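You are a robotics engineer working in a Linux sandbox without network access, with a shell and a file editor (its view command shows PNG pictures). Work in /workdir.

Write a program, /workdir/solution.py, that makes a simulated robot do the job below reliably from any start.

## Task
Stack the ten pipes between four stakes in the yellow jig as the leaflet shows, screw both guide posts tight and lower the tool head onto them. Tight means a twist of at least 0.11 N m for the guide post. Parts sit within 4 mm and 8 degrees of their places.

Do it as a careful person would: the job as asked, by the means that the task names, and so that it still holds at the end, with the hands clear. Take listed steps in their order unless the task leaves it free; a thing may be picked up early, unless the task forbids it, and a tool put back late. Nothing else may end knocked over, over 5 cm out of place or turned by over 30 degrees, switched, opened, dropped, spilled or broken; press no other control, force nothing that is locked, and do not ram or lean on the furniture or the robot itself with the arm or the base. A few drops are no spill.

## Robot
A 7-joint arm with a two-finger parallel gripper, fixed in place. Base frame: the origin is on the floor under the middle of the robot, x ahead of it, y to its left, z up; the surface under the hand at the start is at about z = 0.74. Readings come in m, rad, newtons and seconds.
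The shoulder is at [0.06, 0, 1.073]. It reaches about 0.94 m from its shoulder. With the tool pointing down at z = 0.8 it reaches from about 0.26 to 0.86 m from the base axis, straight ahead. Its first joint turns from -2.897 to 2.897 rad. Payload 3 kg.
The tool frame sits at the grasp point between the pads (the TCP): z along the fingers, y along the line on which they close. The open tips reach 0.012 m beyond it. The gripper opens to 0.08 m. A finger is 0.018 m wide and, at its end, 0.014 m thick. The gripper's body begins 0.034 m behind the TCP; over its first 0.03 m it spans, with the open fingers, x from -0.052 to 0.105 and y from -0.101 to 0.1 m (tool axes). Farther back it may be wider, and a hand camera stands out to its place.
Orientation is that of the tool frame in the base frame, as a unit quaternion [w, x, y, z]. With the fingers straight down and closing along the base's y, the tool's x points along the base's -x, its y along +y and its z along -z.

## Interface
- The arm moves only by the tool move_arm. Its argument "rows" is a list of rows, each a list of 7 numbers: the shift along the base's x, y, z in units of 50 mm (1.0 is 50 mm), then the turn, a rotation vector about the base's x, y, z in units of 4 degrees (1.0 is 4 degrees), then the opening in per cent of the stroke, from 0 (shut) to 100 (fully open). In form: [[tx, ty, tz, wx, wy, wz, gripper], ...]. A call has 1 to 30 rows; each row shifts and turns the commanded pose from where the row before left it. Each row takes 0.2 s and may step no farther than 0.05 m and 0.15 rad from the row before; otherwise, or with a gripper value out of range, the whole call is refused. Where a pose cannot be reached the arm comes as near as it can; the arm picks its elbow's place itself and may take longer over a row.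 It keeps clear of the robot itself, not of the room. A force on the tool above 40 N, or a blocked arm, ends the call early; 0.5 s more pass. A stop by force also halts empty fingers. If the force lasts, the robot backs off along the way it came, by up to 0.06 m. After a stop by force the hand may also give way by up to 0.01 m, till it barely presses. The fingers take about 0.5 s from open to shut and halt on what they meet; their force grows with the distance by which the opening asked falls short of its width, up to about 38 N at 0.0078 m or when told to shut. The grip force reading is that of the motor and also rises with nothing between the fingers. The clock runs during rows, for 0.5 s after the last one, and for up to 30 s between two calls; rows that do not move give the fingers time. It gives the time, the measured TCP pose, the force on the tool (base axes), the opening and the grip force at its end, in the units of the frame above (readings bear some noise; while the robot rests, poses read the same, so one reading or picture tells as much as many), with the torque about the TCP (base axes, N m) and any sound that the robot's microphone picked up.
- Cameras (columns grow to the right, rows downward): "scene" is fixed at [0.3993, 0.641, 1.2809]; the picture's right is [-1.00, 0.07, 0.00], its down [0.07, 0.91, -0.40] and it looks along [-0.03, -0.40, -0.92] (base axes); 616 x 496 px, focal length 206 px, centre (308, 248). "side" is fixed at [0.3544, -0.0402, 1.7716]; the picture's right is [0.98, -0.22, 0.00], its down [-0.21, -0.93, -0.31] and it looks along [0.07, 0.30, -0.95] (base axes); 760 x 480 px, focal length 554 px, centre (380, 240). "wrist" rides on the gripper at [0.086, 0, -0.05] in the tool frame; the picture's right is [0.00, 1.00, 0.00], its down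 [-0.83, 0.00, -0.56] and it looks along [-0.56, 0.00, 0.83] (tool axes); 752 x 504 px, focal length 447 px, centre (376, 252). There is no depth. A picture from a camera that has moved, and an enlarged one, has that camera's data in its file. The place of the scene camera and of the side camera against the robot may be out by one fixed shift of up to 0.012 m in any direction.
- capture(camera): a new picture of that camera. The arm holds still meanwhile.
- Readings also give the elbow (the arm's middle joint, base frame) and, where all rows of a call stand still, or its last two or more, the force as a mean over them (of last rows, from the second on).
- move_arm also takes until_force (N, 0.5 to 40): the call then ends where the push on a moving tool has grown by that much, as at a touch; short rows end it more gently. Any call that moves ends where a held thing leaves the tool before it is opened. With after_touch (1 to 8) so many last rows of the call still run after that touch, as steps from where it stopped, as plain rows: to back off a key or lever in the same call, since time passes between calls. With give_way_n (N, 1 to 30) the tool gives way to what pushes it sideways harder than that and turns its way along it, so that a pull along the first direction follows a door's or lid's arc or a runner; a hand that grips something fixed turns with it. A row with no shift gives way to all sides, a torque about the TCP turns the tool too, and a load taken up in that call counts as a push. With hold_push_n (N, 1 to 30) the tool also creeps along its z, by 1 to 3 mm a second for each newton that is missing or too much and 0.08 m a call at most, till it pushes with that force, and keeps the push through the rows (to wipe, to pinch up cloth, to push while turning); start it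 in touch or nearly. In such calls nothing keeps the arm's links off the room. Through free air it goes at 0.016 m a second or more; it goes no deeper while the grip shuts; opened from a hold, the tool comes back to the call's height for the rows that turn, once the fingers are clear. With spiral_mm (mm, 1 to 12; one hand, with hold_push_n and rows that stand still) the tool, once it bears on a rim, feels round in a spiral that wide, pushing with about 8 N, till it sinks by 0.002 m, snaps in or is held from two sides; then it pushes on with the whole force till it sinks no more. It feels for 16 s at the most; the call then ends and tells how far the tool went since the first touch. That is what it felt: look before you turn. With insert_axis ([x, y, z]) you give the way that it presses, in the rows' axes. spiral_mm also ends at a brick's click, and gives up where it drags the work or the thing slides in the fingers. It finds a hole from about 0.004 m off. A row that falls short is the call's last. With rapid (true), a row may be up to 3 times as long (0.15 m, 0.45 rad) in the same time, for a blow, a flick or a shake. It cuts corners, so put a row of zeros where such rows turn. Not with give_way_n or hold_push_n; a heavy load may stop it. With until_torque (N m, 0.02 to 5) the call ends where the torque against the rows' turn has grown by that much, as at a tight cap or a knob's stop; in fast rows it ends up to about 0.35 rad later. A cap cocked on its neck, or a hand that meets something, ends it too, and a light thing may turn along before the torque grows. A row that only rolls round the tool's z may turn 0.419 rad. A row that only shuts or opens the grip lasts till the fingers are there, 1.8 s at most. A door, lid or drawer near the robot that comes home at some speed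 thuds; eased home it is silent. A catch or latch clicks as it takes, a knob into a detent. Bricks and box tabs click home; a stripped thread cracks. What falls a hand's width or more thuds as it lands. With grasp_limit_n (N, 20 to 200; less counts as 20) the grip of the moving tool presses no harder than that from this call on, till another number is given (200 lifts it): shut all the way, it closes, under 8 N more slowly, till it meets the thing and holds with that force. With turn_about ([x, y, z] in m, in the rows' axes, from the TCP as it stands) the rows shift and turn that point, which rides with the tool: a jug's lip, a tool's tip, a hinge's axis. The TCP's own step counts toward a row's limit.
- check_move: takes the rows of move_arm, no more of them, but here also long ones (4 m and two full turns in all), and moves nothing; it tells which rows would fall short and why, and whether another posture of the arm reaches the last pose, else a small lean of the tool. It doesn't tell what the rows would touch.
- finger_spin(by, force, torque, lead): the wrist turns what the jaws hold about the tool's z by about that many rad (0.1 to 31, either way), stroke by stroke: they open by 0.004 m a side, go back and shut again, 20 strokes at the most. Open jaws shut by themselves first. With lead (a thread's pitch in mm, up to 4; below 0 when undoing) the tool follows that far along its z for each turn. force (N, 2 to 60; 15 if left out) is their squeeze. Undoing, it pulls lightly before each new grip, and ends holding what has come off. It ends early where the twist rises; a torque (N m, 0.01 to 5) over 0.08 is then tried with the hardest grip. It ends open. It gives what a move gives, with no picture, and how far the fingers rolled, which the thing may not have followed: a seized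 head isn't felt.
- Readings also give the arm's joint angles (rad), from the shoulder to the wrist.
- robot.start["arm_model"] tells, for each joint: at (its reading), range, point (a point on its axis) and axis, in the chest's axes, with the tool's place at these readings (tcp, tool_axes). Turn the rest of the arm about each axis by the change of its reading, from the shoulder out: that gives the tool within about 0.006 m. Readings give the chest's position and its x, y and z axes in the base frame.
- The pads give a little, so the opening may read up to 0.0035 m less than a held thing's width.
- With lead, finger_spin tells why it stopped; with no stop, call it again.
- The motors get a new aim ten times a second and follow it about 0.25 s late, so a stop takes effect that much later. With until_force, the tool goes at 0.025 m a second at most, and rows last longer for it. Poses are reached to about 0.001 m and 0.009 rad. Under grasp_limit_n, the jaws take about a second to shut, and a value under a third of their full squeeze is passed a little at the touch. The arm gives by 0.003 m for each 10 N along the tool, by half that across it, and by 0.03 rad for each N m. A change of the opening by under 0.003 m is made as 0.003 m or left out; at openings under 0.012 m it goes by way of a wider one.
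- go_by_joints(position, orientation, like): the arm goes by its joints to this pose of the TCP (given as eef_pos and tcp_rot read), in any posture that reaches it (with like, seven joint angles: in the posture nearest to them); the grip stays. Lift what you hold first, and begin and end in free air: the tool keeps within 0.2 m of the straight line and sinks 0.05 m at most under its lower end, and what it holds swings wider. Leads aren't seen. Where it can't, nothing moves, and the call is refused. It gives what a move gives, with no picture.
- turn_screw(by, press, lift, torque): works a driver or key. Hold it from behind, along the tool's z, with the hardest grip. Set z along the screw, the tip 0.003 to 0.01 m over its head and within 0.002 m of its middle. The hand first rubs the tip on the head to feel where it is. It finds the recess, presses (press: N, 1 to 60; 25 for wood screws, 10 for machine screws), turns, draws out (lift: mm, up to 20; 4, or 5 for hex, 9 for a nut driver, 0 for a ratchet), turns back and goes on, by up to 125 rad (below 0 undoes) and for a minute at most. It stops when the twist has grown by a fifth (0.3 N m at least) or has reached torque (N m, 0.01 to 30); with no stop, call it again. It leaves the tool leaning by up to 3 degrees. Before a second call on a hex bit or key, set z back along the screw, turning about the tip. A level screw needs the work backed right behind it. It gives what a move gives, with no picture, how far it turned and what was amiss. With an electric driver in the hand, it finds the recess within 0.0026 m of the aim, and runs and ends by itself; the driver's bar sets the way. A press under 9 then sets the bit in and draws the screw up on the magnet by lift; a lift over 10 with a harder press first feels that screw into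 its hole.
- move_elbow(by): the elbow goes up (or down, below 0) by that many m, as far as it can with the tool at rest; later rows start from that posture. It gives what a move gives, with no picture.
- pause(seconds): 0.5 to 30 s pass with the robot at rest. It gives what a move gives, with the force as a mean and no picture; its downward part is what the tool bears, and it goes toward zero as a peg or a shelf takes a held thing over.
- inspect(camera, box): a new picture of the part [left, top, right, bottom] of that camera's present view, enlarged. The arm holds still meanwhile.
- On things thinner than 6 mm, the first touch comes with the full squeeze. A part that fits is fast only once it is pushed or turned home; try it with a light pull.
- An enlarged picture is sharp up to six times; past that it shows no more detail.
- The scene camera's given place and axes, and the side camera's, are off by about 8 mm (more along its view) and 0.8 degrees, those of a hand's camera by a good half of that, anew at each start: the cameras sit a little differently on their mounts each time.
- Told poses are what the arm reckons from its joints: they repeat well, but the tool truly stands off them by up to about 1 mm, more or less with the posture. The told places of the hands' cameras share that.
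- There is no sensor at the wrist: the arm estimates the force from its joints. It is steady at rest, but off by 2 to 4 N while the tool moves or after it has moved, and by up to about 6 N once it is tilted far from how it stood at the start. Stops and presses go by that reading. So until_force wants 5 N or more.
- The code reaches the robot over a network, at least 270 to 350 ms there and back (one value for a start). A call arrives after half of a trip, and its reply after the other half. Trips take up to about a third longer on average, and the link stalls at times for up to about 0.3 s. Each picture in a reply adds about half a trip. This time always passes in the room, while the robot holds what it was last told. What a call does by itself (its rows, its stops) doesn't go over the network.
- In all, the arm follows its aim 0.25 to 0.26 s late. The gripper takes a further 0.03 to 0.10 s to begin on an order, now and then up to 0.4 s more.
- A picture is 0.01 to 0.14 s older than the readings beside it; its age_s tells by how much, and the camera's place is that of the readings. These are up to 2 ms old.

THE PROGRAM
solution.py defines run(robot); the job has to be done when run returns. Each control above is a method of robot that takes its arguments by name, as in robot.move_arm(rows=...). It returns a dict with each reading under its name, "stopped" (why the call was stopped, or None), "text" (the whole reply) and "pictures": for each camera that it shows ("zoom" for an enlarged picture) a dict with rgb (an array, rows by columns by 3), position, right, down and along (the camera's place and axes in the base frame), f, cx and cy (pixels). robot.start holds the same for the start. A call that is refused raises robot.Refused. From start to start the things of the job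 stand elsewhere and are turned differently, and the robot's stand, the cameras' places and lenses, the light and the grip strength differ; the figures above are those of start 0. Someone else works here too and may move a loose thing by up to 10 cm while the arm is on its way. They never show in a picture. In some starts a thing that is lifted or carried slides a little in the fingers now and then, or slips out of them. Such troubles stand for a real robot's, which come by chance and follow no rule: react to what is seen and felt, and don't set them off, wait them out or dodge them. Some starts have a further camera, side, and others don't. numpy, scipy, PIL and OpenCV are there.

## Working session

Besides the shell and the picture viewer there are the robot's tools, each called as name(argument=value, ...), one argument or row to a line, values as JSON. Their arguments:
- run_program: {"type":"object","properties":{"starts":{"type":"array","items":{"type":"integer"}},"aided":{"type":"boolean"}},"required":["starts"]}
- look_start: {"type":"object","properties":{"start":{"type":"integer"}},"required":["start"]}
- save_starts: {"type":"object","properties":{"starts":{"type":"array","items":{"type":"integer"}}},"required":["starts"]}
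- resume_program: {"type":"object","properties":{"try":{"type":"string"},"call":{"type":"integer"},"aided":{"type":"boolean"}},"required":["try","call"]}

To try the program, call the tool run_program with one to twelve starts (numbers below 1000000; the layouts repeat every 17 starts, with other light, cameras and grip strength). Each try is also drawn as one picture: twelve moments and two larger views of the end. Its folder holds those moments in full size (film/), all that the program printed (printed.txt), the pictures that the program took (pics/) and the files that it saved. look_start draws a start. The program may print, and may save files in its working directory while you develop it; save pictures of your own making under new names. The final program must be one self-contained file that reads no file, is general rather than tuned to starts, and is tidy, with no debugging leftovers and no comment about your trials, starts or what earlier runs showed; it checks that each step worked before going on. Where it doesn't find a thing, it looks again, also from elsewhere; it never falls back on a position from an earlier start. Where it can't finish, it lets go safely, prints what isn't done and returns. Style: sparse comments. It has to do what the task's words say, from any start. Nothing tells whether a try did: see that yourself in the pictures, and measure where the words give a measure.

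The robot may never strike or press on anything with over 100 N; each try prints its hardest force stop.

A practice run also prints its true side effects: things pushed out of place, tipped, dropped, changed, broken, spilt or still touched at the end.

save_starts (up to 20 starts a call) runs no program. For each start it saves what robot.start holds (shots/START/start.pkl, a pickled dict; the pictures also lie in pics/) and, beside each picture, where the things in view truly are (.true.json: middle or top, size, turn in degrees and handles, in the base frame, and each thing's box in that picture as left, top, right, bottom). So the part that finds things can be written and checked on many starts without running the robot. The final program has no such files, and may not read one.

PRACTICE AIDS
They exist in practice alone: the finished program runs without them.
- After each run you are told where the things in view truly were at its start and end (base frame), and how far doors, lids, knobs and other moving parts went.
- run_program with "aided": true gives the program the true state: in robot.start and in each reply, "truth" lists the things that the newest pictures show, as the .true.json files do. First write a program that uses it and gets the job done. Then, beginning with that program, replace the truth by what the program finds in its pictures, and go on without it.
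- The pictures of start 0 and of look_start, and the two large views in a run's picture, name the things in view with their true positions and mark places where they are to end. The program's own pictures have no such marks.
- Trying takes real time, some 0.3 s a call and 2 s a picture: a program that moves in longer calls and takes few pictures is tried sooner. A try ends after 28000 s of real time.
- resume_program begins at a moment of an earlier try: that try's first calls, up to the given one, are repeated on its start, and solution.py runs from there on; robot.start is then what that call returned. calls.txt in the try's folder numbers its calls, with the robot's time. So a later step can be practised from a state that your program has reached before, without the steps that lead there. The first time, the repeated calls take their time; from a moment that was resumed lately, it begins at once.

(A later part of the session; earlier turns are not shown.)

run_program(
  starts=[402,403,404,405,406,407,408,409,410,411,412,413],
  aided=true,
)

```text
start 402: the program ran to its end; ended at 1054 s after 414 calls; force stops 0; side effects: none; picture: runs/029_start402/film.png
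truly, at the start (base frame, m): short pipe middle [0.204, 0.556, 0.771], turned 45.0 degrees; short pipe middle [0.574, 0.185, 0.771], turned 45.0 degrees; short pipe middle [0.247, 0.603, 0.771], turned 45.0 degrees; short pipe middle [0.616, 0.234, 0.771], turned 45.0 degrees; short pipe middle [0.289, 0.652, 0.771], turned 45.0 degrees; short pipe middle [0.662, 0.279, 0.771], turned 45.0 degrees; short pipe middle [0.337, 0.694, 0.771], turned 45.0 degrees; short pipe middle [0.705, 0.326, 0.771], turned 45.0 degrees; short pipe middle [0.38, 0.742, 0.771], turned 45.0 degrees; short pipe middle [0.757, 0.365, 0.771], turned 45.0 degrees; blue stake middle [0.136, 0.688, 0.783], turned -45.0 degrees; blue stake middle [0.175, 0.727, 0.783], turned -45.0 degrees; blue stake middle [0.214, 0.765, 0.783], turned -45.0 degrees; blue stake middle [0.253, 0.804, 0.783], turned -45.0 degrees; red tool head middle [0.381, 0.361, 0.783], turned -44.0 degrees; guide post middle [0.728, 0.148, 0.854], turned -45.0 degrees
truly, at the end (base frame, m): short pipe middle [0.518, 0.422, 0.79], turned -45.0 degrees; short pipe middle [0.491, 0.449, 0.79], turned -45.0 degrees; short pipe middle [0.463, 0.476, 0.79], turned -45.0 degrees; short pipe middle [0.437, 0.505, 0.79], turned -45.0 degrees; short pipe middle [0.505, 0.436, 0.818], turned -45.0 degrees; short pipe middle [0.484, 0.47, 0.818], turned -45.0 degrees; short pipe middle [0.451, 0.492, 0.818], turned -45.0 degrees; short pipe middle [0.492, 0.45, 0.845], turned -45.0 degrees; short pipe middle [0.465, 0.478, 0.845], turned -45.0 degrees; short pipe middle [0.479, 0.465, 0.872], turned -45.0 degrees; blue stake middle [0.568, 0.436, 0.789], turned -59.0 degrees; blue stake middle [0.45, 0.554, 0.789], turned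 -30.0 degrees; blue stake middle [0.505, 0.372, 0.789], turned -89.0 degrees; blue stake middle [0.387, 0.49, 0.789], turned 15.0 degrees; red tool head middle [0.477, 0.463, 0.94], turned -45.0 degrees; guide post middle [0.39, 0.551, 0.862], turned 2.0 degrees
['push True 0.3', 'LOST tool head at [   4. -140.  201.]', ": a tool head isn't where it should be.", 'Done: the stack is built, the posts are tight, the', '10 pipe 10.2 4 stake 1.2 1 head 0.3 1 post 1.0'] [2.8 2.  2.9]

start 403: the program ran to its end; ended at 933 s after 365 calls; force stops 1, the hardest at 40 N; side effects: none; picture: runs/029_start403/film.png
truly, at the start (base frame, m): short pipe middle [0.31, 0.52, 0.771], turned 45.0 degrees; short pipe middle [0.68, 0.15, 0.771], turned 45.0 degrees; short pipe middle [0.353, 0.568, 0.771], turned 45.0 degrees; short pipe middle [0.722, 0.199, 0.771], turned 45.0 degrees; short pipe middle [0.395, 0.616, 0.771], turned 45.0 degrees; short pipe middle [0.768, 0.243, 0.771], turned 45.0 degrees; short pipe middle [0.443, 0.659, 0.771], turned 45.0 degrees; short pipe middle [0.811, 0.291, 0.771], turned 45.0 degrees; short pipe middle [0.486, 0.707, 0.771], turned 45.0 degrees; short pipe middle [0.863, 0.329, 0.771], turned 45.0 degrees; blue stake middle [0.242, 0.652, 0.783], turned -45.0 degrees; blue stake middle [0.281, 0.691, 0.783], turned -45.0 degrees; blue stake middle [0.32, 0.73, 0.783], turned -45.0 degrees; blue stake middle [0.359, 0.769, 0.783], turned -45.0 degrees; red tool head middle [0.515, 0.333, 0.783], turned 176.0 degrees; guide post middle [0.834, 0.113, 0.854], turned -45.0 degrees
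truly, at the end (base frame, m): short pipe middle [0.626, 0.387, 0.79], turned -45.0 degrees; short pipe middle [0.598, 0.415, 0.79], turned -45.0 degrees; short pipe middle [0.57, 0.442, 0.791], turned -45.0 degrees; short pipe middle [0.543, 0.469, 0.791], turned -45.0 degrees; short pipe middle [0.612, 0.401, 0.818], turned -45.0 degrees; short pipe middle [0.585, 0.429, 0.818], turned -45.0 degrees; short pipe middle [0.557, 0.456, 0.818], turned -45.0 degrees; short pipe middle [0.598, 0.414, 0.845], turned -45.0 degrees; short pipe middle [0.571, 0.442, 0.845], turned -45.0 degrees; short pipe middle [0.584, 0.428, 0.872], turned 135.0 degrees; blue stake middle [0.674, 0.401, 0.789], turned -60.0 degrees; blue stake middle [0.556, 0.518, 0.789], turned -45.0 degrees; blue stake middle [0.61, 0.337, 0.789], turned -75.0 degrees; blue stake middle [0.493, 0.455, 0.789], turned 0.0 degrees; red tool head middle [0.584, 0.428, 0.94], turned 135.0 degrees; guide post middle [0.496, 0.515, 0.862], turned 0.0 degrees
['Done: the stack is built, the posts are tight, the', '10 pipe 2.5 4 stake 0.7 1 head 1.1 1 post 0.8'] [1.1 0.7 0.7]

start 404: the program ran to its end; ended at 941 s after 358 calls; force stops 0; side effects: none; picture: runs/029_start404/film.png
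truly, at the start (base frame, m): short pipe middle [0.204, 0.556, 0.771], turned 45.0 degrees; short pipe middle [0.574, 0.185, 0.771], turned 45.0 degrees; short pipe middle [0.247, 0.603, 0.771], turned 45.0 degrees; short pipe middle [0.616, 0.234, 0.771], turned 45.0 degrees; short pipe middle [0.289, 0.652, 0.771], turned 45.0 degrees; short pipe middle [0.662, 0.279, 0.771], turned 45.0 degrees; short pipe middle [0.337, 0.694, 0.771], turned 45.0 degrees; short pipe middle [0.705, 0.326, 0.771], turned 45.0 degrees; short pipe middle [0.38, 0.742, 0.771], turned 45.0 degrees; short pipe middle [0.757, 0.365, 0.771], turned 45.0 degrees; blue stake middle [0.136, 0.688, 0.783], turned -45.0 degrees; blue stake middle [0.175, 0.727, 0.783], turned -45.0 degrees; blue stake middle [0.214, 0.765, 0.783], turned -45.0 degrees; blue stake middle [0.253, 0.804, 0.783], turned -45.0 degrees; red tool head middle [0.384, 0.321, 0.783], turned -47.0 degrees; guide post middle [0.728, 0.148, 0.854], turned -45.0 degrees
truly, at the end (base frame, m): short pipe middle [0.491, 0.45, 0.79], turned -45.0 degrees; short pipe middle [0.518, 0.421, 0.791], turned -45.0 degrees; short pipe middle [0.436, 0.504, 0.791], turned -45.0 degrees; short pipe middle [0.464, 0.477, 0.79], turned -45.0 degrees; short pipe middle [0.477, 0.463, 0.818], turned -45.0 degrees; short pipe middle [0.505, 0.436, 0.818], turned -45.0 degrees; short pipe middle [0.491, 0.449, 0.845], turned -45.0 degrees; short pipe middle [0.45, 0.49, 0.818], turned -45.0 degrees; short pipe middle [0.477, 0.462, 0.873], turned -45.0 degrees; short pipe middle [0.463, 0.476, 0.845], turned -45.0 degrees; blue stake middle [0.568, 0.436, 0.789], turned -45.0 degrees; blue stake middle [0.451, 0.554, 0.789], turned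 -30.0 degrees; blue stake middle [0.504, 0.373, 0.789], turned -59.0 degrees; blue stake middle [0.387, 0.49, 0.789], turned -30.0 degrees; red tool head middle [0.477, 0.463, 0.94], turned -45.0 degrees; guide post middle [0.39, 0.551, 0.862], turned 4.0 degrees
[': the guide post slid in the fingers.', 'Done: the stack is built, the posts are tight, the', '10 pipe 1.2 4 stake 1.2 1 head 0.3 1 post 1.0'] [1.2 0.7 0.8]

start 405: the program ran to its end; ended at 867 s after 340 calls; force stops 0; side effects: none; picture: runs/029_start405/film.png
truly, at the start (base frame, m): short pipe middle [0.274, 0.485, 0.771], turned 45.0 degrees; short pipe middle [0.645, 0.114, 0.771], turned 45.0 degrees; short pipe middle [0.318, 0.532, 0.771], turned 45.0 degrees; short pipe middle [0.687, 0.163, 0.771], turned 45.0 degrees; short pipe middle [0.36, 0.581, 0.771], turned 45.0 degrees; short pipe middle [0.732, 0.208, 0.771], turned 45.0 degrees; short pipe middle [0.407, 0.624, 0.771], turned 45.0 degrees; short pipe middle [0.775, 0.255, 0.771], turned 45.0 degrees; short pipe middle [0.45, 0.671, 0.771], turned 45.0 degrees; short pipe middle [0.827, 0.294, 0.771], turned 45.0 degrees; blue stake middle [0.207, 0.617, 0.783], turned -45.0 degrees; blue stake middle [0.246, 0.656, 0.783], turned -45.0 degrees; blue stake middle [0.285, 0.695, 0.783], turned -45.0 degrees; blue stake middle [0.324, 0.734, 0.783], turned -45.0 degrees; red tool head middle [0.46, 0.273, 0.783], turned -51.0 degrees; guide post middle [0.799, 0.078, 0.854], turned -45.0 degrees
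truly, at the end (base frame, m): short pipe middle [0.589, 0.351, 0.791], turned -45.0 degrees; short pipe middle [0.562, 0.379, 0.79], turned -45.0 degrees; short pipe middle [0.535, 0.406, 0.791], turned -45.0 degrees; short pipe middle [0.508, 0.434, 0.79], turned -45.0 degrees; short pipe middle [0.575, 0.365, 0.818], turned -45.0 degrees; short pipe middle [0.549, 0.393, 0.818], turned -45.0 degrees; short pipe middle [0.521, 0.42, 0.818], turned -45.0 degrees; short pipe middle [0.562, 0.379, 0.845], turned -45.0 degrees; short pipe middle [0.535, 0.406, 0.845], turned -45.0 degrees; short pipe middle [0.549, 0.393, 0.873], turned -45.0 degrees; blue stake middle [0.638, 0.366, 0.789], turned -53.0 degrees; blue stake middle [0.522, 0.483, 0.789], turned -45.0 degrees; blue stake middle [0.575, 0.302, 0.789], turned -62.0 degrees; blue stake middle [0.458, 0.419, 0.789], turned -29.0 degrees; red tool head middle [0.548, 0.393, 0.94], turned -45.0 degrees; guide post middle [0.46, 0.48, 0.862], turned 3.0 degrees
['Done: the stack is built, the posts are tight, the', '10 pipe 1.3 4 stake 0.9 1 head 0.3 1 post 0.5'] [1.4 0.6 0.8]

start 406: the program ran to its end; ended at 895 s after 340 calls; force stops 0; side effects: none; picture: runs/029_start406/film.png
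truly, at the start (base frame, m): short pipe middle [0.168, 0.52, 0.771], turned 45.0 degrees; short pipe middle [0.539, 0.15, 0.771], turned 45.0 degrees; short pipe middle [0.212, 0.568, 0.771], turned 45.0 degrees; short pipe middle [0.58, 0.199, 0.771], turned 45.0 degrees; short pipe middle [0.254, 0.616, 0.771], turned 45.0 degrees; short pipe middle [0.626, 0.243, 0.771], turned 45.0 degrees; short pipe middle [0.301, 0.659, 0.771], turned 45.0 degrees; short pipe middle [0.669, 0.291, 0.771], turned 45.0 degrees; short pipe middle [0.344, 0.707, 0.771], turned 45.0 degrees; short pipe middle [0.721, 0.33, 0.771], turned 45.0 degrees; blue stake middle [0.101, 0.652, 0.783], turned -45.0 degrees; blue stake middle [0.14, 0.691, 0.783], turned -45.0 degrees; blue stake middle [0.179, 0.73, 0.783], turned -45.0 degrees; blue stake middle [0.217, 0.769, 0.783], turned -45.0 degrees; red tool head middle [0.354, 0.284, 0.783], turned -48.0 degrees; guide post middle [0.693, 0.113, 0.854], turned -45.0 degrees
truly, at the end (base frame, m): short pipe middle [0.456, 0.414, 0.791], turned -45.0 degrees; short pipe middle [0.483, 0.387, 0.79], turned -45.0 degrees; short pipe middle [0.401, 0.469, 0.791], turned -45.0 degrees; short pipe middle [0.429, 0.442, 0.79], turned -45.0 degrees; short pipe middle [0.442, 0.428, 0.818], turned -45.0 degrees; short pipe middle [0.469, 0.4, 0.818], turned -45.0 degrees; short pipe middle [0.455, 0.413, 0.845], turned -45.0 degrees; short pipe middle [0.415, 0.455, 0.818], turned -45.0 degrees; short pipe middle [0.442, 0.428, 0.873], turned -45.0 degrees; short pipe middle [0.428, 0.441, 0.845], turned -45.0 degrees; blue stake middle [0.533, 0.401, 0.789], turned -45.0 degrees; blue stake middle [0.415, 0.518, 0.789], turned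 -30.0 degrees; blue stake middle [0.469, 0.338, 0.789], turned -45.0 degrees; blue stake middle [0.351, 0.455, 0.789], turned -45.0 degrees; red tool head middle [0.443, 0.428, 0.94], turned -45.0 degrees; guide post middle [0.354, 0.515, 0.862], turned 0.0 degrees
['Done: the stack is built, the posts are tight, the', '10 pipe 1.2 4 stake 0.9 1 head 1.1 1 post 0.5'] [1.1 0.7 0.9]

start 407: the program ran to its end; ended at 909 s after 344 calls; force stops 0; side effects: none; picture: runs/029_start407/film.png
truly, at the start (base frame, m): short pipe middle [0.204, 0.485, 0.771], turned 45.0 degrees; short pipe middle [0.574, 0.114, 0.771], turned 45.0 degrees; short pipe middle [0.247, 0.532, 0.771], turned 45.0 degrees; short pipe middle [0.616, 0.163, 0.771], turned 45.0 degrees; short pipe middle [0.289, 0.581, 0.771], turned 45.0 degrees; short pipe middle [0.662, 0.208, 0.771], turned 45.0 degrees; short pipe middle [0.337, 0.624, 0.771], turned 45.0 degrees; short pipe middle [0.705, 0.256, 0.771], turned 45.0 degrees; short pipe middle [0.379, 0.671, 0.771], turned 45.0 degrees; short pipe middle [0.757, 0.294, 0.771], turned 45.0 degrees; blue stake middle [0.136, 0.617, 0.783], turned -45.0 degrees; blue stake middle [0.175, 0.656, 0.783], turned -45.0 degrees; blue stake middle [0.214, 0.695, 0.783], turned -45.0 degrees; blue stake middle [0.253, 0.734, 0.783], turned -45.0 degrees; red tool head middle [0.404, 0.312, 0.783], turned 144.0 degrees; guide post middle [0.728, 0.078, 0.854], turned -45.0 degrees
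truly, at the end (base frame, m): short pipe middle [0.519, 0.352, 0.79], turned -45.0 degrees; short pipe middle [0.491, 0.379, 0.791], turned -45.0 degrees; short pipe middle [0.464, 0.406, 0.79], turned -45.0 degrees; short pipe middle [0.437, 0.434, 0.79], turned -45.0 degrees; short pipe middle [0.505, 0.365, 0.818], turned -45.0 degrees; short pipe middle [0.478, 0.393, 0.818], turned -45.0 degrees; short pipe middle [0.45, 0.42, 0.818], turned -45.0 degrees; short pipe middle [0.491, 0.379, 0.845], turned -45.0 degrees; short pipe middle [0.464, 0.407, 0.845], turned -45.0 degrees; short pipe middle [0.478, 0.393, 0.873], turned -45.0 degrees; blue stake middle [0.568, 0.366, 0.789], turned -60.0 degrees; blue stake middle [0.45, 0.483, 0.789], turned -44.0 degrees; blue stake middle [0.504, 0.302, 0.789], turned -90.0 degrees; blue stake middle [0.387, 0.419, 0.789], turned -77.0 degrees; red tool head middle [0.477, 0.392, 0.94], turned 135.0 degrees; guide post middle [0.39, 0.48, 0.862], turned 15.0 degrees
['Done: the stack is built, the posts are tight, the', '10 pipe 1.1 4 stake 0.8 1 head 0.7 1 post 0.8'] [2.9 2.3 1.7]

start 408: the program ran to its end; ended at 972 s after 373 calls; force stops 0; side effects: none; picture: runs/029_start408/film.png
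truly, at the start (base frame, m): short pipe middle [0.204, 0.414, 0.771], turned 45.0 degrees; short pipe middle [0.574, 0.044, 0.771], turned 45.0 degrees; short pipe middle [0.247, 0.462, 0.771], turned 45.0 degrees; short pipe middle [0.616, 0.093, 0.771], turned 45.0 degrees; short pipe middle [0.289, 0.51, 0.771], turned 45.0 degrees; short pipe middle [0.662, 0.137, 0.771], turned 45.0 degrees; short pipe middle [0.337, 0.553, 0.771], turned 45.0 degrees; short pipe middle [0.705, 0.185, 0.771], turned 45.0 degrees; short pipe middle [0.379, 0.601, 0.771], turned 45.0 degrees; short pipe middle [0.757, 0.223, 0.771], turned 45.0 degrees; blue stake middle [0.136, 0.546, 0.783], turned -45.0 degrees; blue stake middle [0.175, 0.585, 0.783], turned -45.0 degrees; blue stake middle [0.214, 0.624, 0.783], turned -45.0 degrees; blue stake middle [0.253, 0.663, 0.783], turned -45.0 degrees; red tool head middle [0.371, 0.22, 0.783], turned -44.0 degrees; guide post middle [0.728, 0.007, 0.854], turned -45.0 degrees
truly, at the end (base frame, m): short pipe middle [0.518, 0.28, 0.79], turned -45.0 degrees; short pipe middle [0.49, 0.307, 0.79], turned -45.0 degrees; short pipe middle [0.464, 0.336, 0.79], turned -45.0 degrees; short pipe middle [0.437, 0.363, 0.79], turned -45.0 degrees; short pipe middle [0.504, 0.293, 0.818], turned -45.0 degrees; short pipe middle [0.477, 0.321, 0.818], turned -45.0 degrees; short pipe middle [0.451, 0.35, 0.818], turned -45.0 degrees; short pipe middle [0.491, 0.308, 0.845], turned -45.0 degrees; short pipe middle [0.464, 0.336, 0.845], turned -45.0 degrees; short pipe middle [0.477, 0.321, 0.873], turned -45.0 degrees; blue stake middle [0.568, 0.295, 0.789], turned -60.0 degrees; blue stake middle [0.451, 0.412, 0.789], turned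 -45.0 degrees; blue stake middle [0.504, 0.231, 0.789], turned -60.0 degrees; blue stake middle [0.387, 0.349, 0.789], turned -75.0 degrees; red tool head middle [0.477, 0.321, 0.939], turned -45.0 degrees; guide post middle [0.39, 0.409, 0.862], turned 1.0 degrees
[": a stake isn't where it should be.", ': the guide post slid in the fingers.', 'Done: the stack is built, the posts are tight, the', '10 pipe 1.7 4 stake 0.9 1 head 1.2 1 post 0.8'] [1.7 1.1 0.8]

start 409: the program ran to its end; ended at 893 s after 342 calls; force stops 0; side effects: none; picture: runs/029_start409/film.png
truly, at the start (base frame, m): short pipe middle [0.274, 0.485, 0.771], turned 45.0 degrees; short pipe middle [0.645, 0.114, 0.771], turned 45.0 degrees; short pipe middle [0.318, 0.532, 0.771], turned 45.0 degrees; short pipe middle [0.687, 0.163, 0.771], turned 45.0 degrees; short pipe middle [0.36, 0.581, 0.771], turned 45.0 degrees; short pipe middle [0.732, 0.208, 0.771], turned 45.0 degrees; short pipe middle [0.407, 0.624, 0.771], turned 45.0 degrees; short pipe middle [0.775, 0.255, 0.771], turned 45.0 degrees; short pipe middle [0.45, 0.671, 0.771], turned 45.0 degrees; short pipe middle [0.827, 0.294, 0.771], turned 45.0 degrees; blue stake middle [0.207, 0.617, 0.783], turned -45.0 degrees; blue stake middle [0.246, 0.656, 0.783], turned -45.0 degrees; blue stake middle [0.285, 0.695, 0.783], turned -45.0 degrees; blue stake middle [0.324, 0.734, 0.783], turned -45.0 degrees; red tool head middle [0.455, 0.294, 0.783], turned -49.0 degrees; guide post middle [0.799, 0.078, 0.854], turned -45.0 degrees
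truly, at the end (base frame, m): short pipe middle [0.589, 0.351, 0.79], turned -45.0 degrees; short pipe middle [0.562, 0.379, 0.791], turned -45.0 degrees; short pipe middle [0.534, 0.406, 0.791], turned -45.0 degrees; short pipe middle [0.507, 0.433, 0.791], turned -45.0 degrees; short pipe middle [0.576, 0.365, 0.818], turned -45.0 degrees; short pipe middle [0.548, 0.392, 0.818], turned -45.0 degrees; short pipe middle [0.521, 0.421, 0.818], turned -45.0 degrees; short pipe middle [0.562, 0.378, 0.845], turned -45.0 degrees; short pipe middle [0.535, 0.406, 0.845], turned -45.0 degrees; short pipe middle [0.548, 0.392, 0.873], turned -45.0 degrees; blue stake middle [0.639, 0.366, 0.789], turned -59.0 degrees; blue stake middle [0.522, 0.483, 0.789], turned -45.0 degrees; blue stake middle [0.575, 0.302, 0.789], turned -75.0 degrees; blue stake middle [0.458, 0.419, 0.789], turned -28.0 degrees; red tool head middle [0.548, 0.392, 0.94], turned -45.0 degrees; guide post middle [0.46, 0.48, 0.862], turned 0.0 degrees
['Done: the stack is built, the posts are tight, the', '10 pipe 1.2 4 stake 0.9 1 head 0.7 1 post 0.5'] [1.4 0.6 0.6]

start 410: the program ran to its end; ended at 884 s after 340 calls; force stops 0; side effects: none; picture: runs/029_start410/film.png
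truly, at the start (base frame, m): short pipe middle [0.133, 0.485, 0.771], turned 45.0 degrees; short pipe middle [0.504, 0.114, 0.771], turned 45.0 degrees; short pipe middle [0.176, 0.532, 0.771], turned 45.0 degrees; short pipe middle [0.545, 0.163, 0.771], turned 45.0 degrees; short pipe middle [0.218, 0.581, 0.771], turned 45.0 degrees; short pipe middle [0.591, 0.208, 0.771], turned 45.0 degrees; short pipe middle [0.266, 0.624, 0.771], turned 45.0 degrees; short pipe middle [0.634, 0.256, 0.771], turned 45.0 degrees; short pipe middle [0.309, 0.671, 0.771], turned 45.0 degrees; short pipe middle [0.686, 0.294, 0.771], turned 45.0 degrees; blue stake middle [0.066, 0.617, 0.783], turned -45.0 degrees; blue stake middle [0.104, 0.656, 0.783], turned -45.0 degrees; blue stake middle [0.143, 0.695, 0.783], turned -45.0 degrees; blue stake middle [0.182, 0.734, 0.783], turned -45.0 degrees; red tool head middle [0.276, 0.296, 0.783], turned -50.0 degrees; guide post middle [0.658, 0.078, 0.854], turned -45.0 degrees
truly, at the end (base frame, m): short pipe middle [0.448, 0.351, 0.791], turned -45.0 degrees; short pipe middle [0.42, 0.378, 0.79], turned -45.0 degrees; short pipe middle [0.393, 0.406, 0.79], turned -45.0 degrees; short pipe middle [0.365, 0.434, 0.791], turned -45.0 degrees; short pipe middle [0.434, 0.365, 0.818], turned -45.0 degrees; short pipe middle [0.408, 0.393, 0.818], turned -45.0 degrees; short pipe middle [0.38, 0.42, 0.818], turned -45.0 degrees; short pipe middle [0.42, 0.379, 0.845], turned -45.0 degrees; short pipe middle [0.393, 0.406, 0.845], turned -45.0 degrees; short pipe middle [0.407, 0.392, 0.872], turned -45.0 degrees; blue stake middle [0.497, 0.366, 0.789], turned -120.0 degrees; blue stake middle [0.38, 0.483, 0.789], turned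 -30.0 degrees; blue stake middle [0.434, 0.302, 0.789], turned -45.0 degrees; blue stake middle [0.316, 0.419, 0.789], turned -60.0 degrees; red tool head middle [0.406, 0.392, 0.939], turned -45.0 degrees; guide post middle [0.319, 0.48, 0.862], turned 14.0 degrees
['Done: the stack is built, the posts are tight, the', '10 pipe 1.4 4 stake 0.7 1 head 1.5 1 post 0.5'] [2.7 1.8 0.8]

start 411: the program ran to its end; ended at 1363 s after 455 calls; force stops 0; side effects: none; picture: runs/029_start411/film.png
truly, at the start (base frame, m): short pipe middle [0.274, 0.485, 0.771], turned 45.0 degrees; short pipe middle [0.645, 0.114, 0.771], turned 45.0 degrees; short pipe middle [0.318, 0.532, 0.771], turned 45.0 degrees; short pipe middle [0.686, 0.163, 0.771], turned 45.0 degrees; short pipe middle [0.36, 0.581, 0.771], turned 45.0 degrees; short pipe middle [0.732, 0.208, 0.771], turned 45.0 degrees; short pipe middle [0.407, 0.624, 0.771], turned 45.0 degrees; short pipe middle [0.775, 0.256, 0.771], turned 45.0 degrees; short pipe middle [0.45, 0.671, 0.771], turned 45.0 degrees; short pipe middle [0.827, 0.294, 0.771], turned 45.0 degrees; blue stake middle [0.207, 0.617, 0.783], turned -45.0 degrees; blue stake middle [0.246, 0.656, 0.783], turned -45.0 degrees; blue stake middle [0.285, 0.695, 0.783], turned -45.0 degrees; blue stake middle [0.324, 0.734, 0.783], turned -45.0 degrees; red tool head middle [0.447, 0.276, 0.783], turned -40.0 degrees; guide post middle [0.799, 0.078, 0.854], turned -45.0 degrees
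truly, at the end (base frame, m): short pipe middle [0.588, 0.35, 0.79], turned -45.0 degrees; short pipe middle [0.561, 0.378, 0.79], turned -45.0 degrees; short pipe middle [0.534, 0.406, 0.79], turned -45.0 degrees; short pipe middle [0.506, 0.433, 0.79], turned -45.0 degrees; short pipe middle [0.574, 0.363, 0.818], turned -45.0 degrees; short pipe middle [0.548, 0.392, 0.818], turned -45.0 degrees; short pipe middle [0.521, 0.42, 0.818], turned -45.0 degrees; short pipe middle [0.561, 0.378, 0.845], turned -45.0 degrees; short pipe middle [0.534, 0.406, 0.845], turned -45.0 degrees; short pipe middle [0.548, 0.392, 0.872], turned -45.0 degrees; blue stake middle [0.638, 0.366, 0.789], turned -71.0 degrees; blue stake middle [0.687, 0.604, 0.746], turned 22.0 degrees; blue stake middle [0.521, 0.483, 0.789], turned -45.0 degrees; blue stake middle [0.575, 0.302, 0.789], turned -74.0 degrees; red tool head middle [0.447, 0.276, 0.783], turned -40.0 degrees; guide post middle [0.799, 0.078, 0.854], turned -45.0 degrees
['LOST stake at [-88.  45. 171.]', 'NUDGE', 'NUDGE', 'NUDGE', 'NUDGE', ": a stake isn't where it should be.", 'Stopping: no stake can be brought to its place.', 'Not done: place 1 x stake, place 1 x tool head, pl', '10 pipe 2.7 4 stake 209.7 1 head 220.1 1 post 279.8'] [1.5 0.7 0.7]

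start 412: the program ran to its end; ended at 921 s after 372 calls; force stops 1, the hardest at 40 N; side effects: none; picture: runs/029_start412/film.png
truly, at the start (base frame, m): short pipe middle [0.239, 0.45, 0.771], turned 45.0 degrees; short pipe middle [0.61, 0.079, 0.771], turned 45.0 degrees; short pipe middle [0.282, 0.497, 0.771], turned 45.0 degrees; short pipe middle [0.651, 0.128, 0.771], turned 45.0 degrees; short pipe middle [0.324, 0.546, 0.771], turned 45.0 degrees; short pipe middle [0.697, 0.173, 0.771], turned 45.0 degrees; short pipe middle [0.372, 0.588, 0.771], turned 45.0 degrees; short pipe middle [0.74, 0.22, 0.771], turned 45.0 degrees; short pipe middle [0.415, 0.636, 0.771], turned 45.0 degrees; short pipe middle [0.792, 0.259, 0.771], turned 45.0 degrees; blue stake middle [0.171, 0.582, 0.783], turned -45.0 degrees; blue stake middle [0.21, 0.62, 0.783], turned -45.0 degrees; blue stake middle [0.249, 0.659, 0.783], turned -45.0 degrees; blue stake middle [0.288, 0.698, 0.783], turned -45.0 degrees; red tool head middle [0.386, 0.279, 0.783], turned -45.0 degrees; guide post middle [0.764, 0.042, 0.854], turned -45.0 degrees
truly, at the end (base frame, m): short pipe middle [0.526, 0.343, 0.791], turned -45.0 degrees; short pipe middle [0.555, 0.317, 0.79], turned -45.0 degrees; short pipe middle [0.471, 0.398, 0.791], turned -45.0 degrees; short pipe middle [0.499, 0.37, 0.79], turned -45.0 degrees; short pipe middle [0.513, 0.357, 0.818], turned -45.0 degrees; short pipe middle [0.54, 0.33, 0.818], turned -45.0 degrees; short pipe middle [0.527, 0.344, 0.845], turned -45.0 degrees; short pipe middle [0.486, 0.385, 0.818], turned -45.0 degrees; short pipe middle [0.513, 0.358, 0.872], turned -45.0 degrees; short pipe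 middle [0.499, 0.371, 0.845], turned -45.0 degrees; blue stake middle [0.603, 0.33, 0.789], turned -60.0 degrees; blue stake middle [0.486, 0.447, 0.789], turned -45.0 degrees; blue stake middle [0.54, 0.267, 0.789], turned -60.0 degrees; blue stake middle [0.422, 0.384, 0.789], turned -76.0 degrees; red tool head middle [0.386, 0.279, 0.783], turned -45.0 degrees; guide post middle [0.425, 0.445, 0.862], turned 0.0 degrees
['LOST guide post at [126.   1. 289.]', ": a guide post isn't where it should be.", 'Stopping: no guide post can be brought to its plac', 'Not done: place 1 x tool head, place 1 x guide pos', '10 pipe 1.7 4 stake 0.9 1 head 216.3 1 post 0.7'] [1.3 0.8 1.5]

start 413: the program ran to its end; ended at 885 s after 342 calls; force stops 0; side effects: none; picture: runs/029_start413/film.png
truly, at the start (base frame, m): short pipe middle [0.239, 0.52, 0.771], turned 45.0 degrees; short pipe middle [0.61, 0.15, 0.771], turned 45.0 degrees; short pipe middle [0.282, 0.568, 0.771], turned 45.0 degrees; short pipe middle [0.651, 0.199, 0.771], turned 45.0 degrees; short pipe middle [0.324, 0.616, 0.771], turned 45.0 degrees; short pipe middle [0.697, 0.243, 0.771], turned 45.0 degrees; short pipe middle [0.372, 0.659, 0.771], turned 45.0 degrees; short pipe middle [0.74, 0.291, 0.771], turned 45.0 degrees; short pipe middle [0.415, 0.707, 0.771], turned 45.0 degrees; short pipe middle [0.792, 0.33, 0.771], turned 45.0 degrees; blue stake middle [0.171, 0.652, 0.783], turned -45.0 degrees; blue stake middle [0.21, 0.691, 0.783], turned -45.0 degrees; blue stake middle [0.249, 0.73, 0.783], turned -45.0 degrees; blue stake middle [0.288, 0.769, 0.783], turned -45.0 degrees; red tool head middle [0.412, 0.288, 0.783], turned -23.0 degrees; guide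 post middle [0.764, 0.113, 0.854], turned -45.0 degrees
truly, at the end (base frame, m): short pipe middle [0.554, 0.387, 0.79], turned -45.0 degrees; short pipe middle [0.527, 0.414, 0.79], turned -45.0 degrees; short pipe middle [0.499, 0.441, 0.791], turned -45.0 degrees; short pipe middle [0.472, 0.469, 0.79], turned -45.0 degrees; short pipe middle [0.54, 0.401, 0.818], turned -45.0 degrees; short pipe middle [0.513, 0.428, 0.818], turned -45.0 degrees; short pipe middle [0.486, 0.456, 0.818], turned -45.0 degrees; short pipe middle [0.527, 0.414, 0.845], turned -45.0 degrees; short pipe middle [0.5, 0.442, 0.845], turned -45.0 degrees; short pipe middle [0.513, 0.427, 0.873], turned 135.0 degrees; blue stake middle [0.603, 0.401, 0.789], turned -60.0 degrees; blue stake middle [0.486, 0.518, 0.789], turned -45.0 degrees; blue stake middle [0.54, 0.338, 0.789], turned -60.0 degrees; blue stake middle [0.422, 0.455, 0.789], turned -45.0 degrees; red tool head middle [0.513, 0.428, 0.939], turned -45.0 degrees; guide post middle [0.425, 0.515, 0.862], turned 1.0 degrees
['Done: the stack is built, the posts are tight, the', '10 pipe 1.1 4 stake 0.9 1 head 1.1 1 post 0.5'] [1.5 0.7 1. ]
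```

```bash
cd /workdir && L=runs/029_start402/log.txt; grep -n "SQUARE\|LOST\|left the\|PRINT" $L | cut -c1-200; n=$(grep -n "PLAN tool head" $L | head -1 | cut -d: -f1); tail -n +$n $L | cut -c1-210 | grep -v "END" | head -90; grep END $L | cut -c1-100 | grep pipe
```

```text
87: 311.3 SQUARE 3.5
214: 857.4    move_arm {} z 0.9414 F [0.0, -0.4, -0.6] Tz 0.13 w 0.0 stopped in row 5: the held thing left the tool 
215: 857.4 PRINT Looking again: stopped in row 5: the held thing left the tool; the commanded pose is now the measured one.
225: 896.2 PRINT Looking again: a tool head isn't where it should be.
268:1053.0 PRINT Done: the stack is built, the posts are tight, the head is on.
 842.1 PLAN tool head 1 0 t 0.0 [   4. -140.   70.] tilt 1 yaw -2 span 0.403 -> [  0.   0. 228.] tilt 0 yaw -3 span 0.545 g [0. 0. 6.]
 847.2    align tool head 1 pic 64 0.46 moved [0.3 0.4 0. ] turn 0.5 err [-1.4 -0.3 -0.7]
 852.6    move_arm {'until_force': 7.5} z 0.8107 F [1.5, -0.1, 0.1] Tz 0.21 w 0.0795  
 852.6    feel short 0.7
 854.3    grip 0.06 34.7 [0.47, 0.35, 0.33, 2.42, -0.26, 0.42, 0.24]
 857.4    move_arm {} z 0.9414 F [0.0, -0.4, -0.6] Tz 0.13 w 0.0 stopped in row 5: the held thing left the tool 
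 857.4 PRINT Looking again: stopped in row 5: the held thing left the tool; the commanded pose is now the measured one.
 861.6    move_arm {'until_force': 15} z 0.9920 F [0.5, -0.5, -1.9] Tz 0.02 w 0.0081  
 878.1    align pipe 3 pic 67 0.49 moved [ 1.1 -0.6 -0.2] turn 0.2 err [ 1.2 -0.7  0.7]
 878.1    align stake 3 pic 67 0.42 moved [ 1.4  1.3 -1.4] turn 0.2 err [ 0.6  0.7 -0.6]
 878.1    align stake 3 pic 67 0.51 moved [ 1.3  0.2 -0.9] turn 0.3 err [-0.2 -0.9 -0.3]
 878.1    align stake 3 pic 67 0.46 moved [ 1.4  1.4 -0.5] turn 0.1 err [ 1.7  0.6 -0.5]
 878.1    align stake 3 pic 67 0.51 moved [ 1.4  0.2 -0.7] turn 0.2 err [ 0.9 -1.2  0.6]
 878.1 search tool head 1 of 1 views 3 pic 67 t 8.0 [0.38, 0.0, 0.0, 0.0, 0.1, 0.22, 0.17, 0.14, 0.3, 0.13] [   0. -112.   67.] [0.0, 0.11, 0.99]
 878.1 PLAN tool head 1 0 t 0.1 [   0. -111.   73.] tilt 24 yaw -5 span 0.364 -> [  0.   0. 228.] tilt 30 yaw -3 span 0.445 g [0. 0. 6.]
 896.2    align tool head 1 pic 68 0.26 moved [ 0.5 -0.9 -0.1] turn 0.1 err [ 0.3 -3.  -2.5]
 896.2 PRINT Looking again: a tool head isn't where it should be.
 900.7    move_arm {'until_force': 15} z 0.9322 F [1.8, 0.4, -1.5] Tz 0.05 w 0.08  
 917.6    align pipe 2 pic 71 0.48 moved [ 1.5 -0.6 -1.1] turn 0.1 err [ 1.6 -0.7 -0.1]
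 917.6    align stake 3 pic 71 0.42 moved [ 1.6  0.6 -1.2] turn 0.3 err [ 0.7 -0.  -0.4]
 917.6    align stake 3 pic 71 0.49 moved [ 1.3 -0.1 -0.6] turn 0.2 err [-0.2 -1.2 -0. ]
 917.6    align stake 3 pic 71 0.44 moved [ 1.8  1.5 -0.8] turn 0.2 err [ 2.   0.6 -0.7]
 917.6    align stake 3 pic 71 0.50 moved [ 1.6 -0.1 -0.7] turn 0.2 err [ 1.2 -1.4  0.7]
 917.6 search tool head 1 of 1 views 3 pic 71 t 0.6 [0.5] [   0. -100.   65.] [0.01, 0.58, 0.82]
 917.6    no reach [  0. -80. 228.] tilt 90 yaw 176 span 0.389
 917.6    no reach [  0. -79. 241.] tilt 80 yaw 176 span 0.356
 917.6 PLAN tool head 1 0 t 0.3 none
 917.6    no reach [  0. -80. 228.] tilt 90 yaw 176 span 0.389
 917.6    no reach [  0. -79. 241.] tilt 80 yaw 176 span 0.356
 917.6 PLAN tool head 1 38 t 0.7 [  0. -97.  69.] tilt 55 yaw 175 span 0.376 -> [ -45. -161.   24.] tilt 0 yaw -10 span 0.394 g [0. 0. 6.]
 937.8    align tool head 1 pic 72 0.48 moved [-0.1  0.8 -0. ] turn 0.1 err [-0.1  0.4 -1.3]
 943.1    move_arm {'until_force': 7.5} z 0.8090 F [-0.1, -1.3, -0.2] Tz 0.08 w 0.08  
 943.1    feel short 0.6
 944.9    grip 0.06 35.4 [2.66, -1.02, -2.04, 2.46, -2.85, 0.83, -1.13]
 958.6    inhand tool head pic 73 0.51 n 1 w 0.06 moved [-0.5  0.8 -0.3] turn 0.2 err [-0.3  1.6 -1.2]
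 962.9    move_arm {'until_force': 7.5} z 0.7632 F [0.8, 0.3, -4.5] Tz 0.12 w 0.06 stopped in row 9: TOUCH 
 962.9    feel short 4.3
 977.2    go_by_joints {'position': [0.2459, 0.4194, 1.1486], 'orientation': [-0.016, 0.178, 0.984, 0.002], 'like': [1.153567968733542, 0.0, 0.0, 2.1, 0.0, 1.1, 1.5114860615688075]} z 1.1486 F [1.5, 1.4, 0.8] T
 987.9    align pipe 3 pic 76 0.50 moved [ 1.2  2.1 -1. ] turn 0.2 err [ 1.4 -0.9 -0.1]
 987.9    align stake 3 pic 76 0.43 moved [ 1.2  0.8 -1.4] turn 0.3 err [ 0.4  0.2 -0.6]
 987.9    align stake 3 pic 76 0.49 moved [ 1.7 -0.3 -1.2] turn 0.4 err [ 0.2 -1.4 -0.6]
 987.9    align stake 3 pic 76 0.44 moved [ 1.5  0.6 -0.3] turn 0.0 err [ 1.8 -0.2 -0.2]
 987.9    align stake 3 pic 76 0.46 moved [ 1.5 -0.1 -0.9] turn 0.1 err [ 1.  -1.4  0.4]
 987.9    align guide post 2 pic 76 0.37 moved [1.8 0.8 0.1] turn 0.1 err [ 1.1 -0.1 -1.3]
 987.9    align tool head 3 pic 76 0.57 moved [ 0.5 -1.9 -0.5] turn 0.5 err [-0.2 -0.3 -1.3]
 987.9 PLAN tool head 1 0 t 0.1 [ -45. -163.   23.] tilt 50 yaw 170 span 0.352 -> [  0.   0. 228.] tilt 40 yaw -3 span 0.423 g [0. 0. 6.]
 999.0    align tool head 1 pic 77 0.48 moved [1.  0.7 0. ] turn 0.0 err [ 0.8  0.4 -1.3]
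1004.4    move_arm {'until_force': 7.5} z 0.7638 F [-0.6, -1.6, -0.2] Tz 0.11 w 0.08  
1004.4    feel short 0.6
1006.1    grip 0.06 34.9 [0.68, 0.46, 0.26, 2.52, -2.86, 0.73, -0.22]
1020.0    inhand tool head pic 78 0.40 n 1 w 0.06 moved [-0.5  1.  -0.1] turn 0.5 err [-0.5  2.3 -0.9]
1027.3    move_arm {'until_force': 7.5} z 0.9668 F [3.5, -1.2, -4.1] Tz 0.34 w 0.06 stopped in row 24: TOUCH 
1027.3    feel short 4.6
1032.2    align tool head 1 pic 79 0.48 moved [-0.6  0.2 -1. ] turn 0.2 err [-0.5  0.3 -1.3]
1049.3    align stake 3 pic 82 0.38 moved [ 0.6  1.2 -1.2] turn 0.2 err [-0.3  0.6 -0.4]
1049.3    align stake 3 pic 82 0.46 moved [-0.  -0.2 -0.2] turn 0.2 err [-1.6 -1.3  0.4]
1049.3    align stake 3 pic 82 0.40 moved [ 0.6  0.9 -0.6] turn 0.2 err [ 0.9  0.  -0.5]
1049.3    align stake 3 pic 82 0.45 moved [ 1.   0.4 -1.7] turn 0.1 err [ 0.5 -0.9 -0.4]
1049.3    align tool head 3 pic 82 0.59 moved [ 0.6 -0.5 -1. ] turn 0.3 err [ 0.1 -0.3 -2.4]
1053.0 PRINT Done: the stack is built, the posts are tight, the head is on.
1053.0 FRAME [0.4771, 0.463, 0.74]
1053.0 END short pipe [-0.3  0.3  0. ] -45.0 3
1053.0 END short pipe [0.2 0.3 0. ] -45.0 56
1053.0 END short pipe [ 0.  -0.5  0. ] -45.0 58
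1053.0 END short pipe [-0.2  1.7  0. ] -45.0 2
1053.0 END short pipe [-0.   1.   0.4] -45.0 5
1053.0 END short pipe [-0.2 10.2  0.4] -45.0 43
1053.0 END short pipe [-0.4  2.4  0.4] -45.0 66
1053.0 END short pipe [ 0.2  1.7 -0.2] -45.0 5
1053.0 END short pipe [ 0.   2.4 -0.2] -45.0 77
1053.0 END short pipe [-0.2  3.1 -0.8] -45.0 5
```

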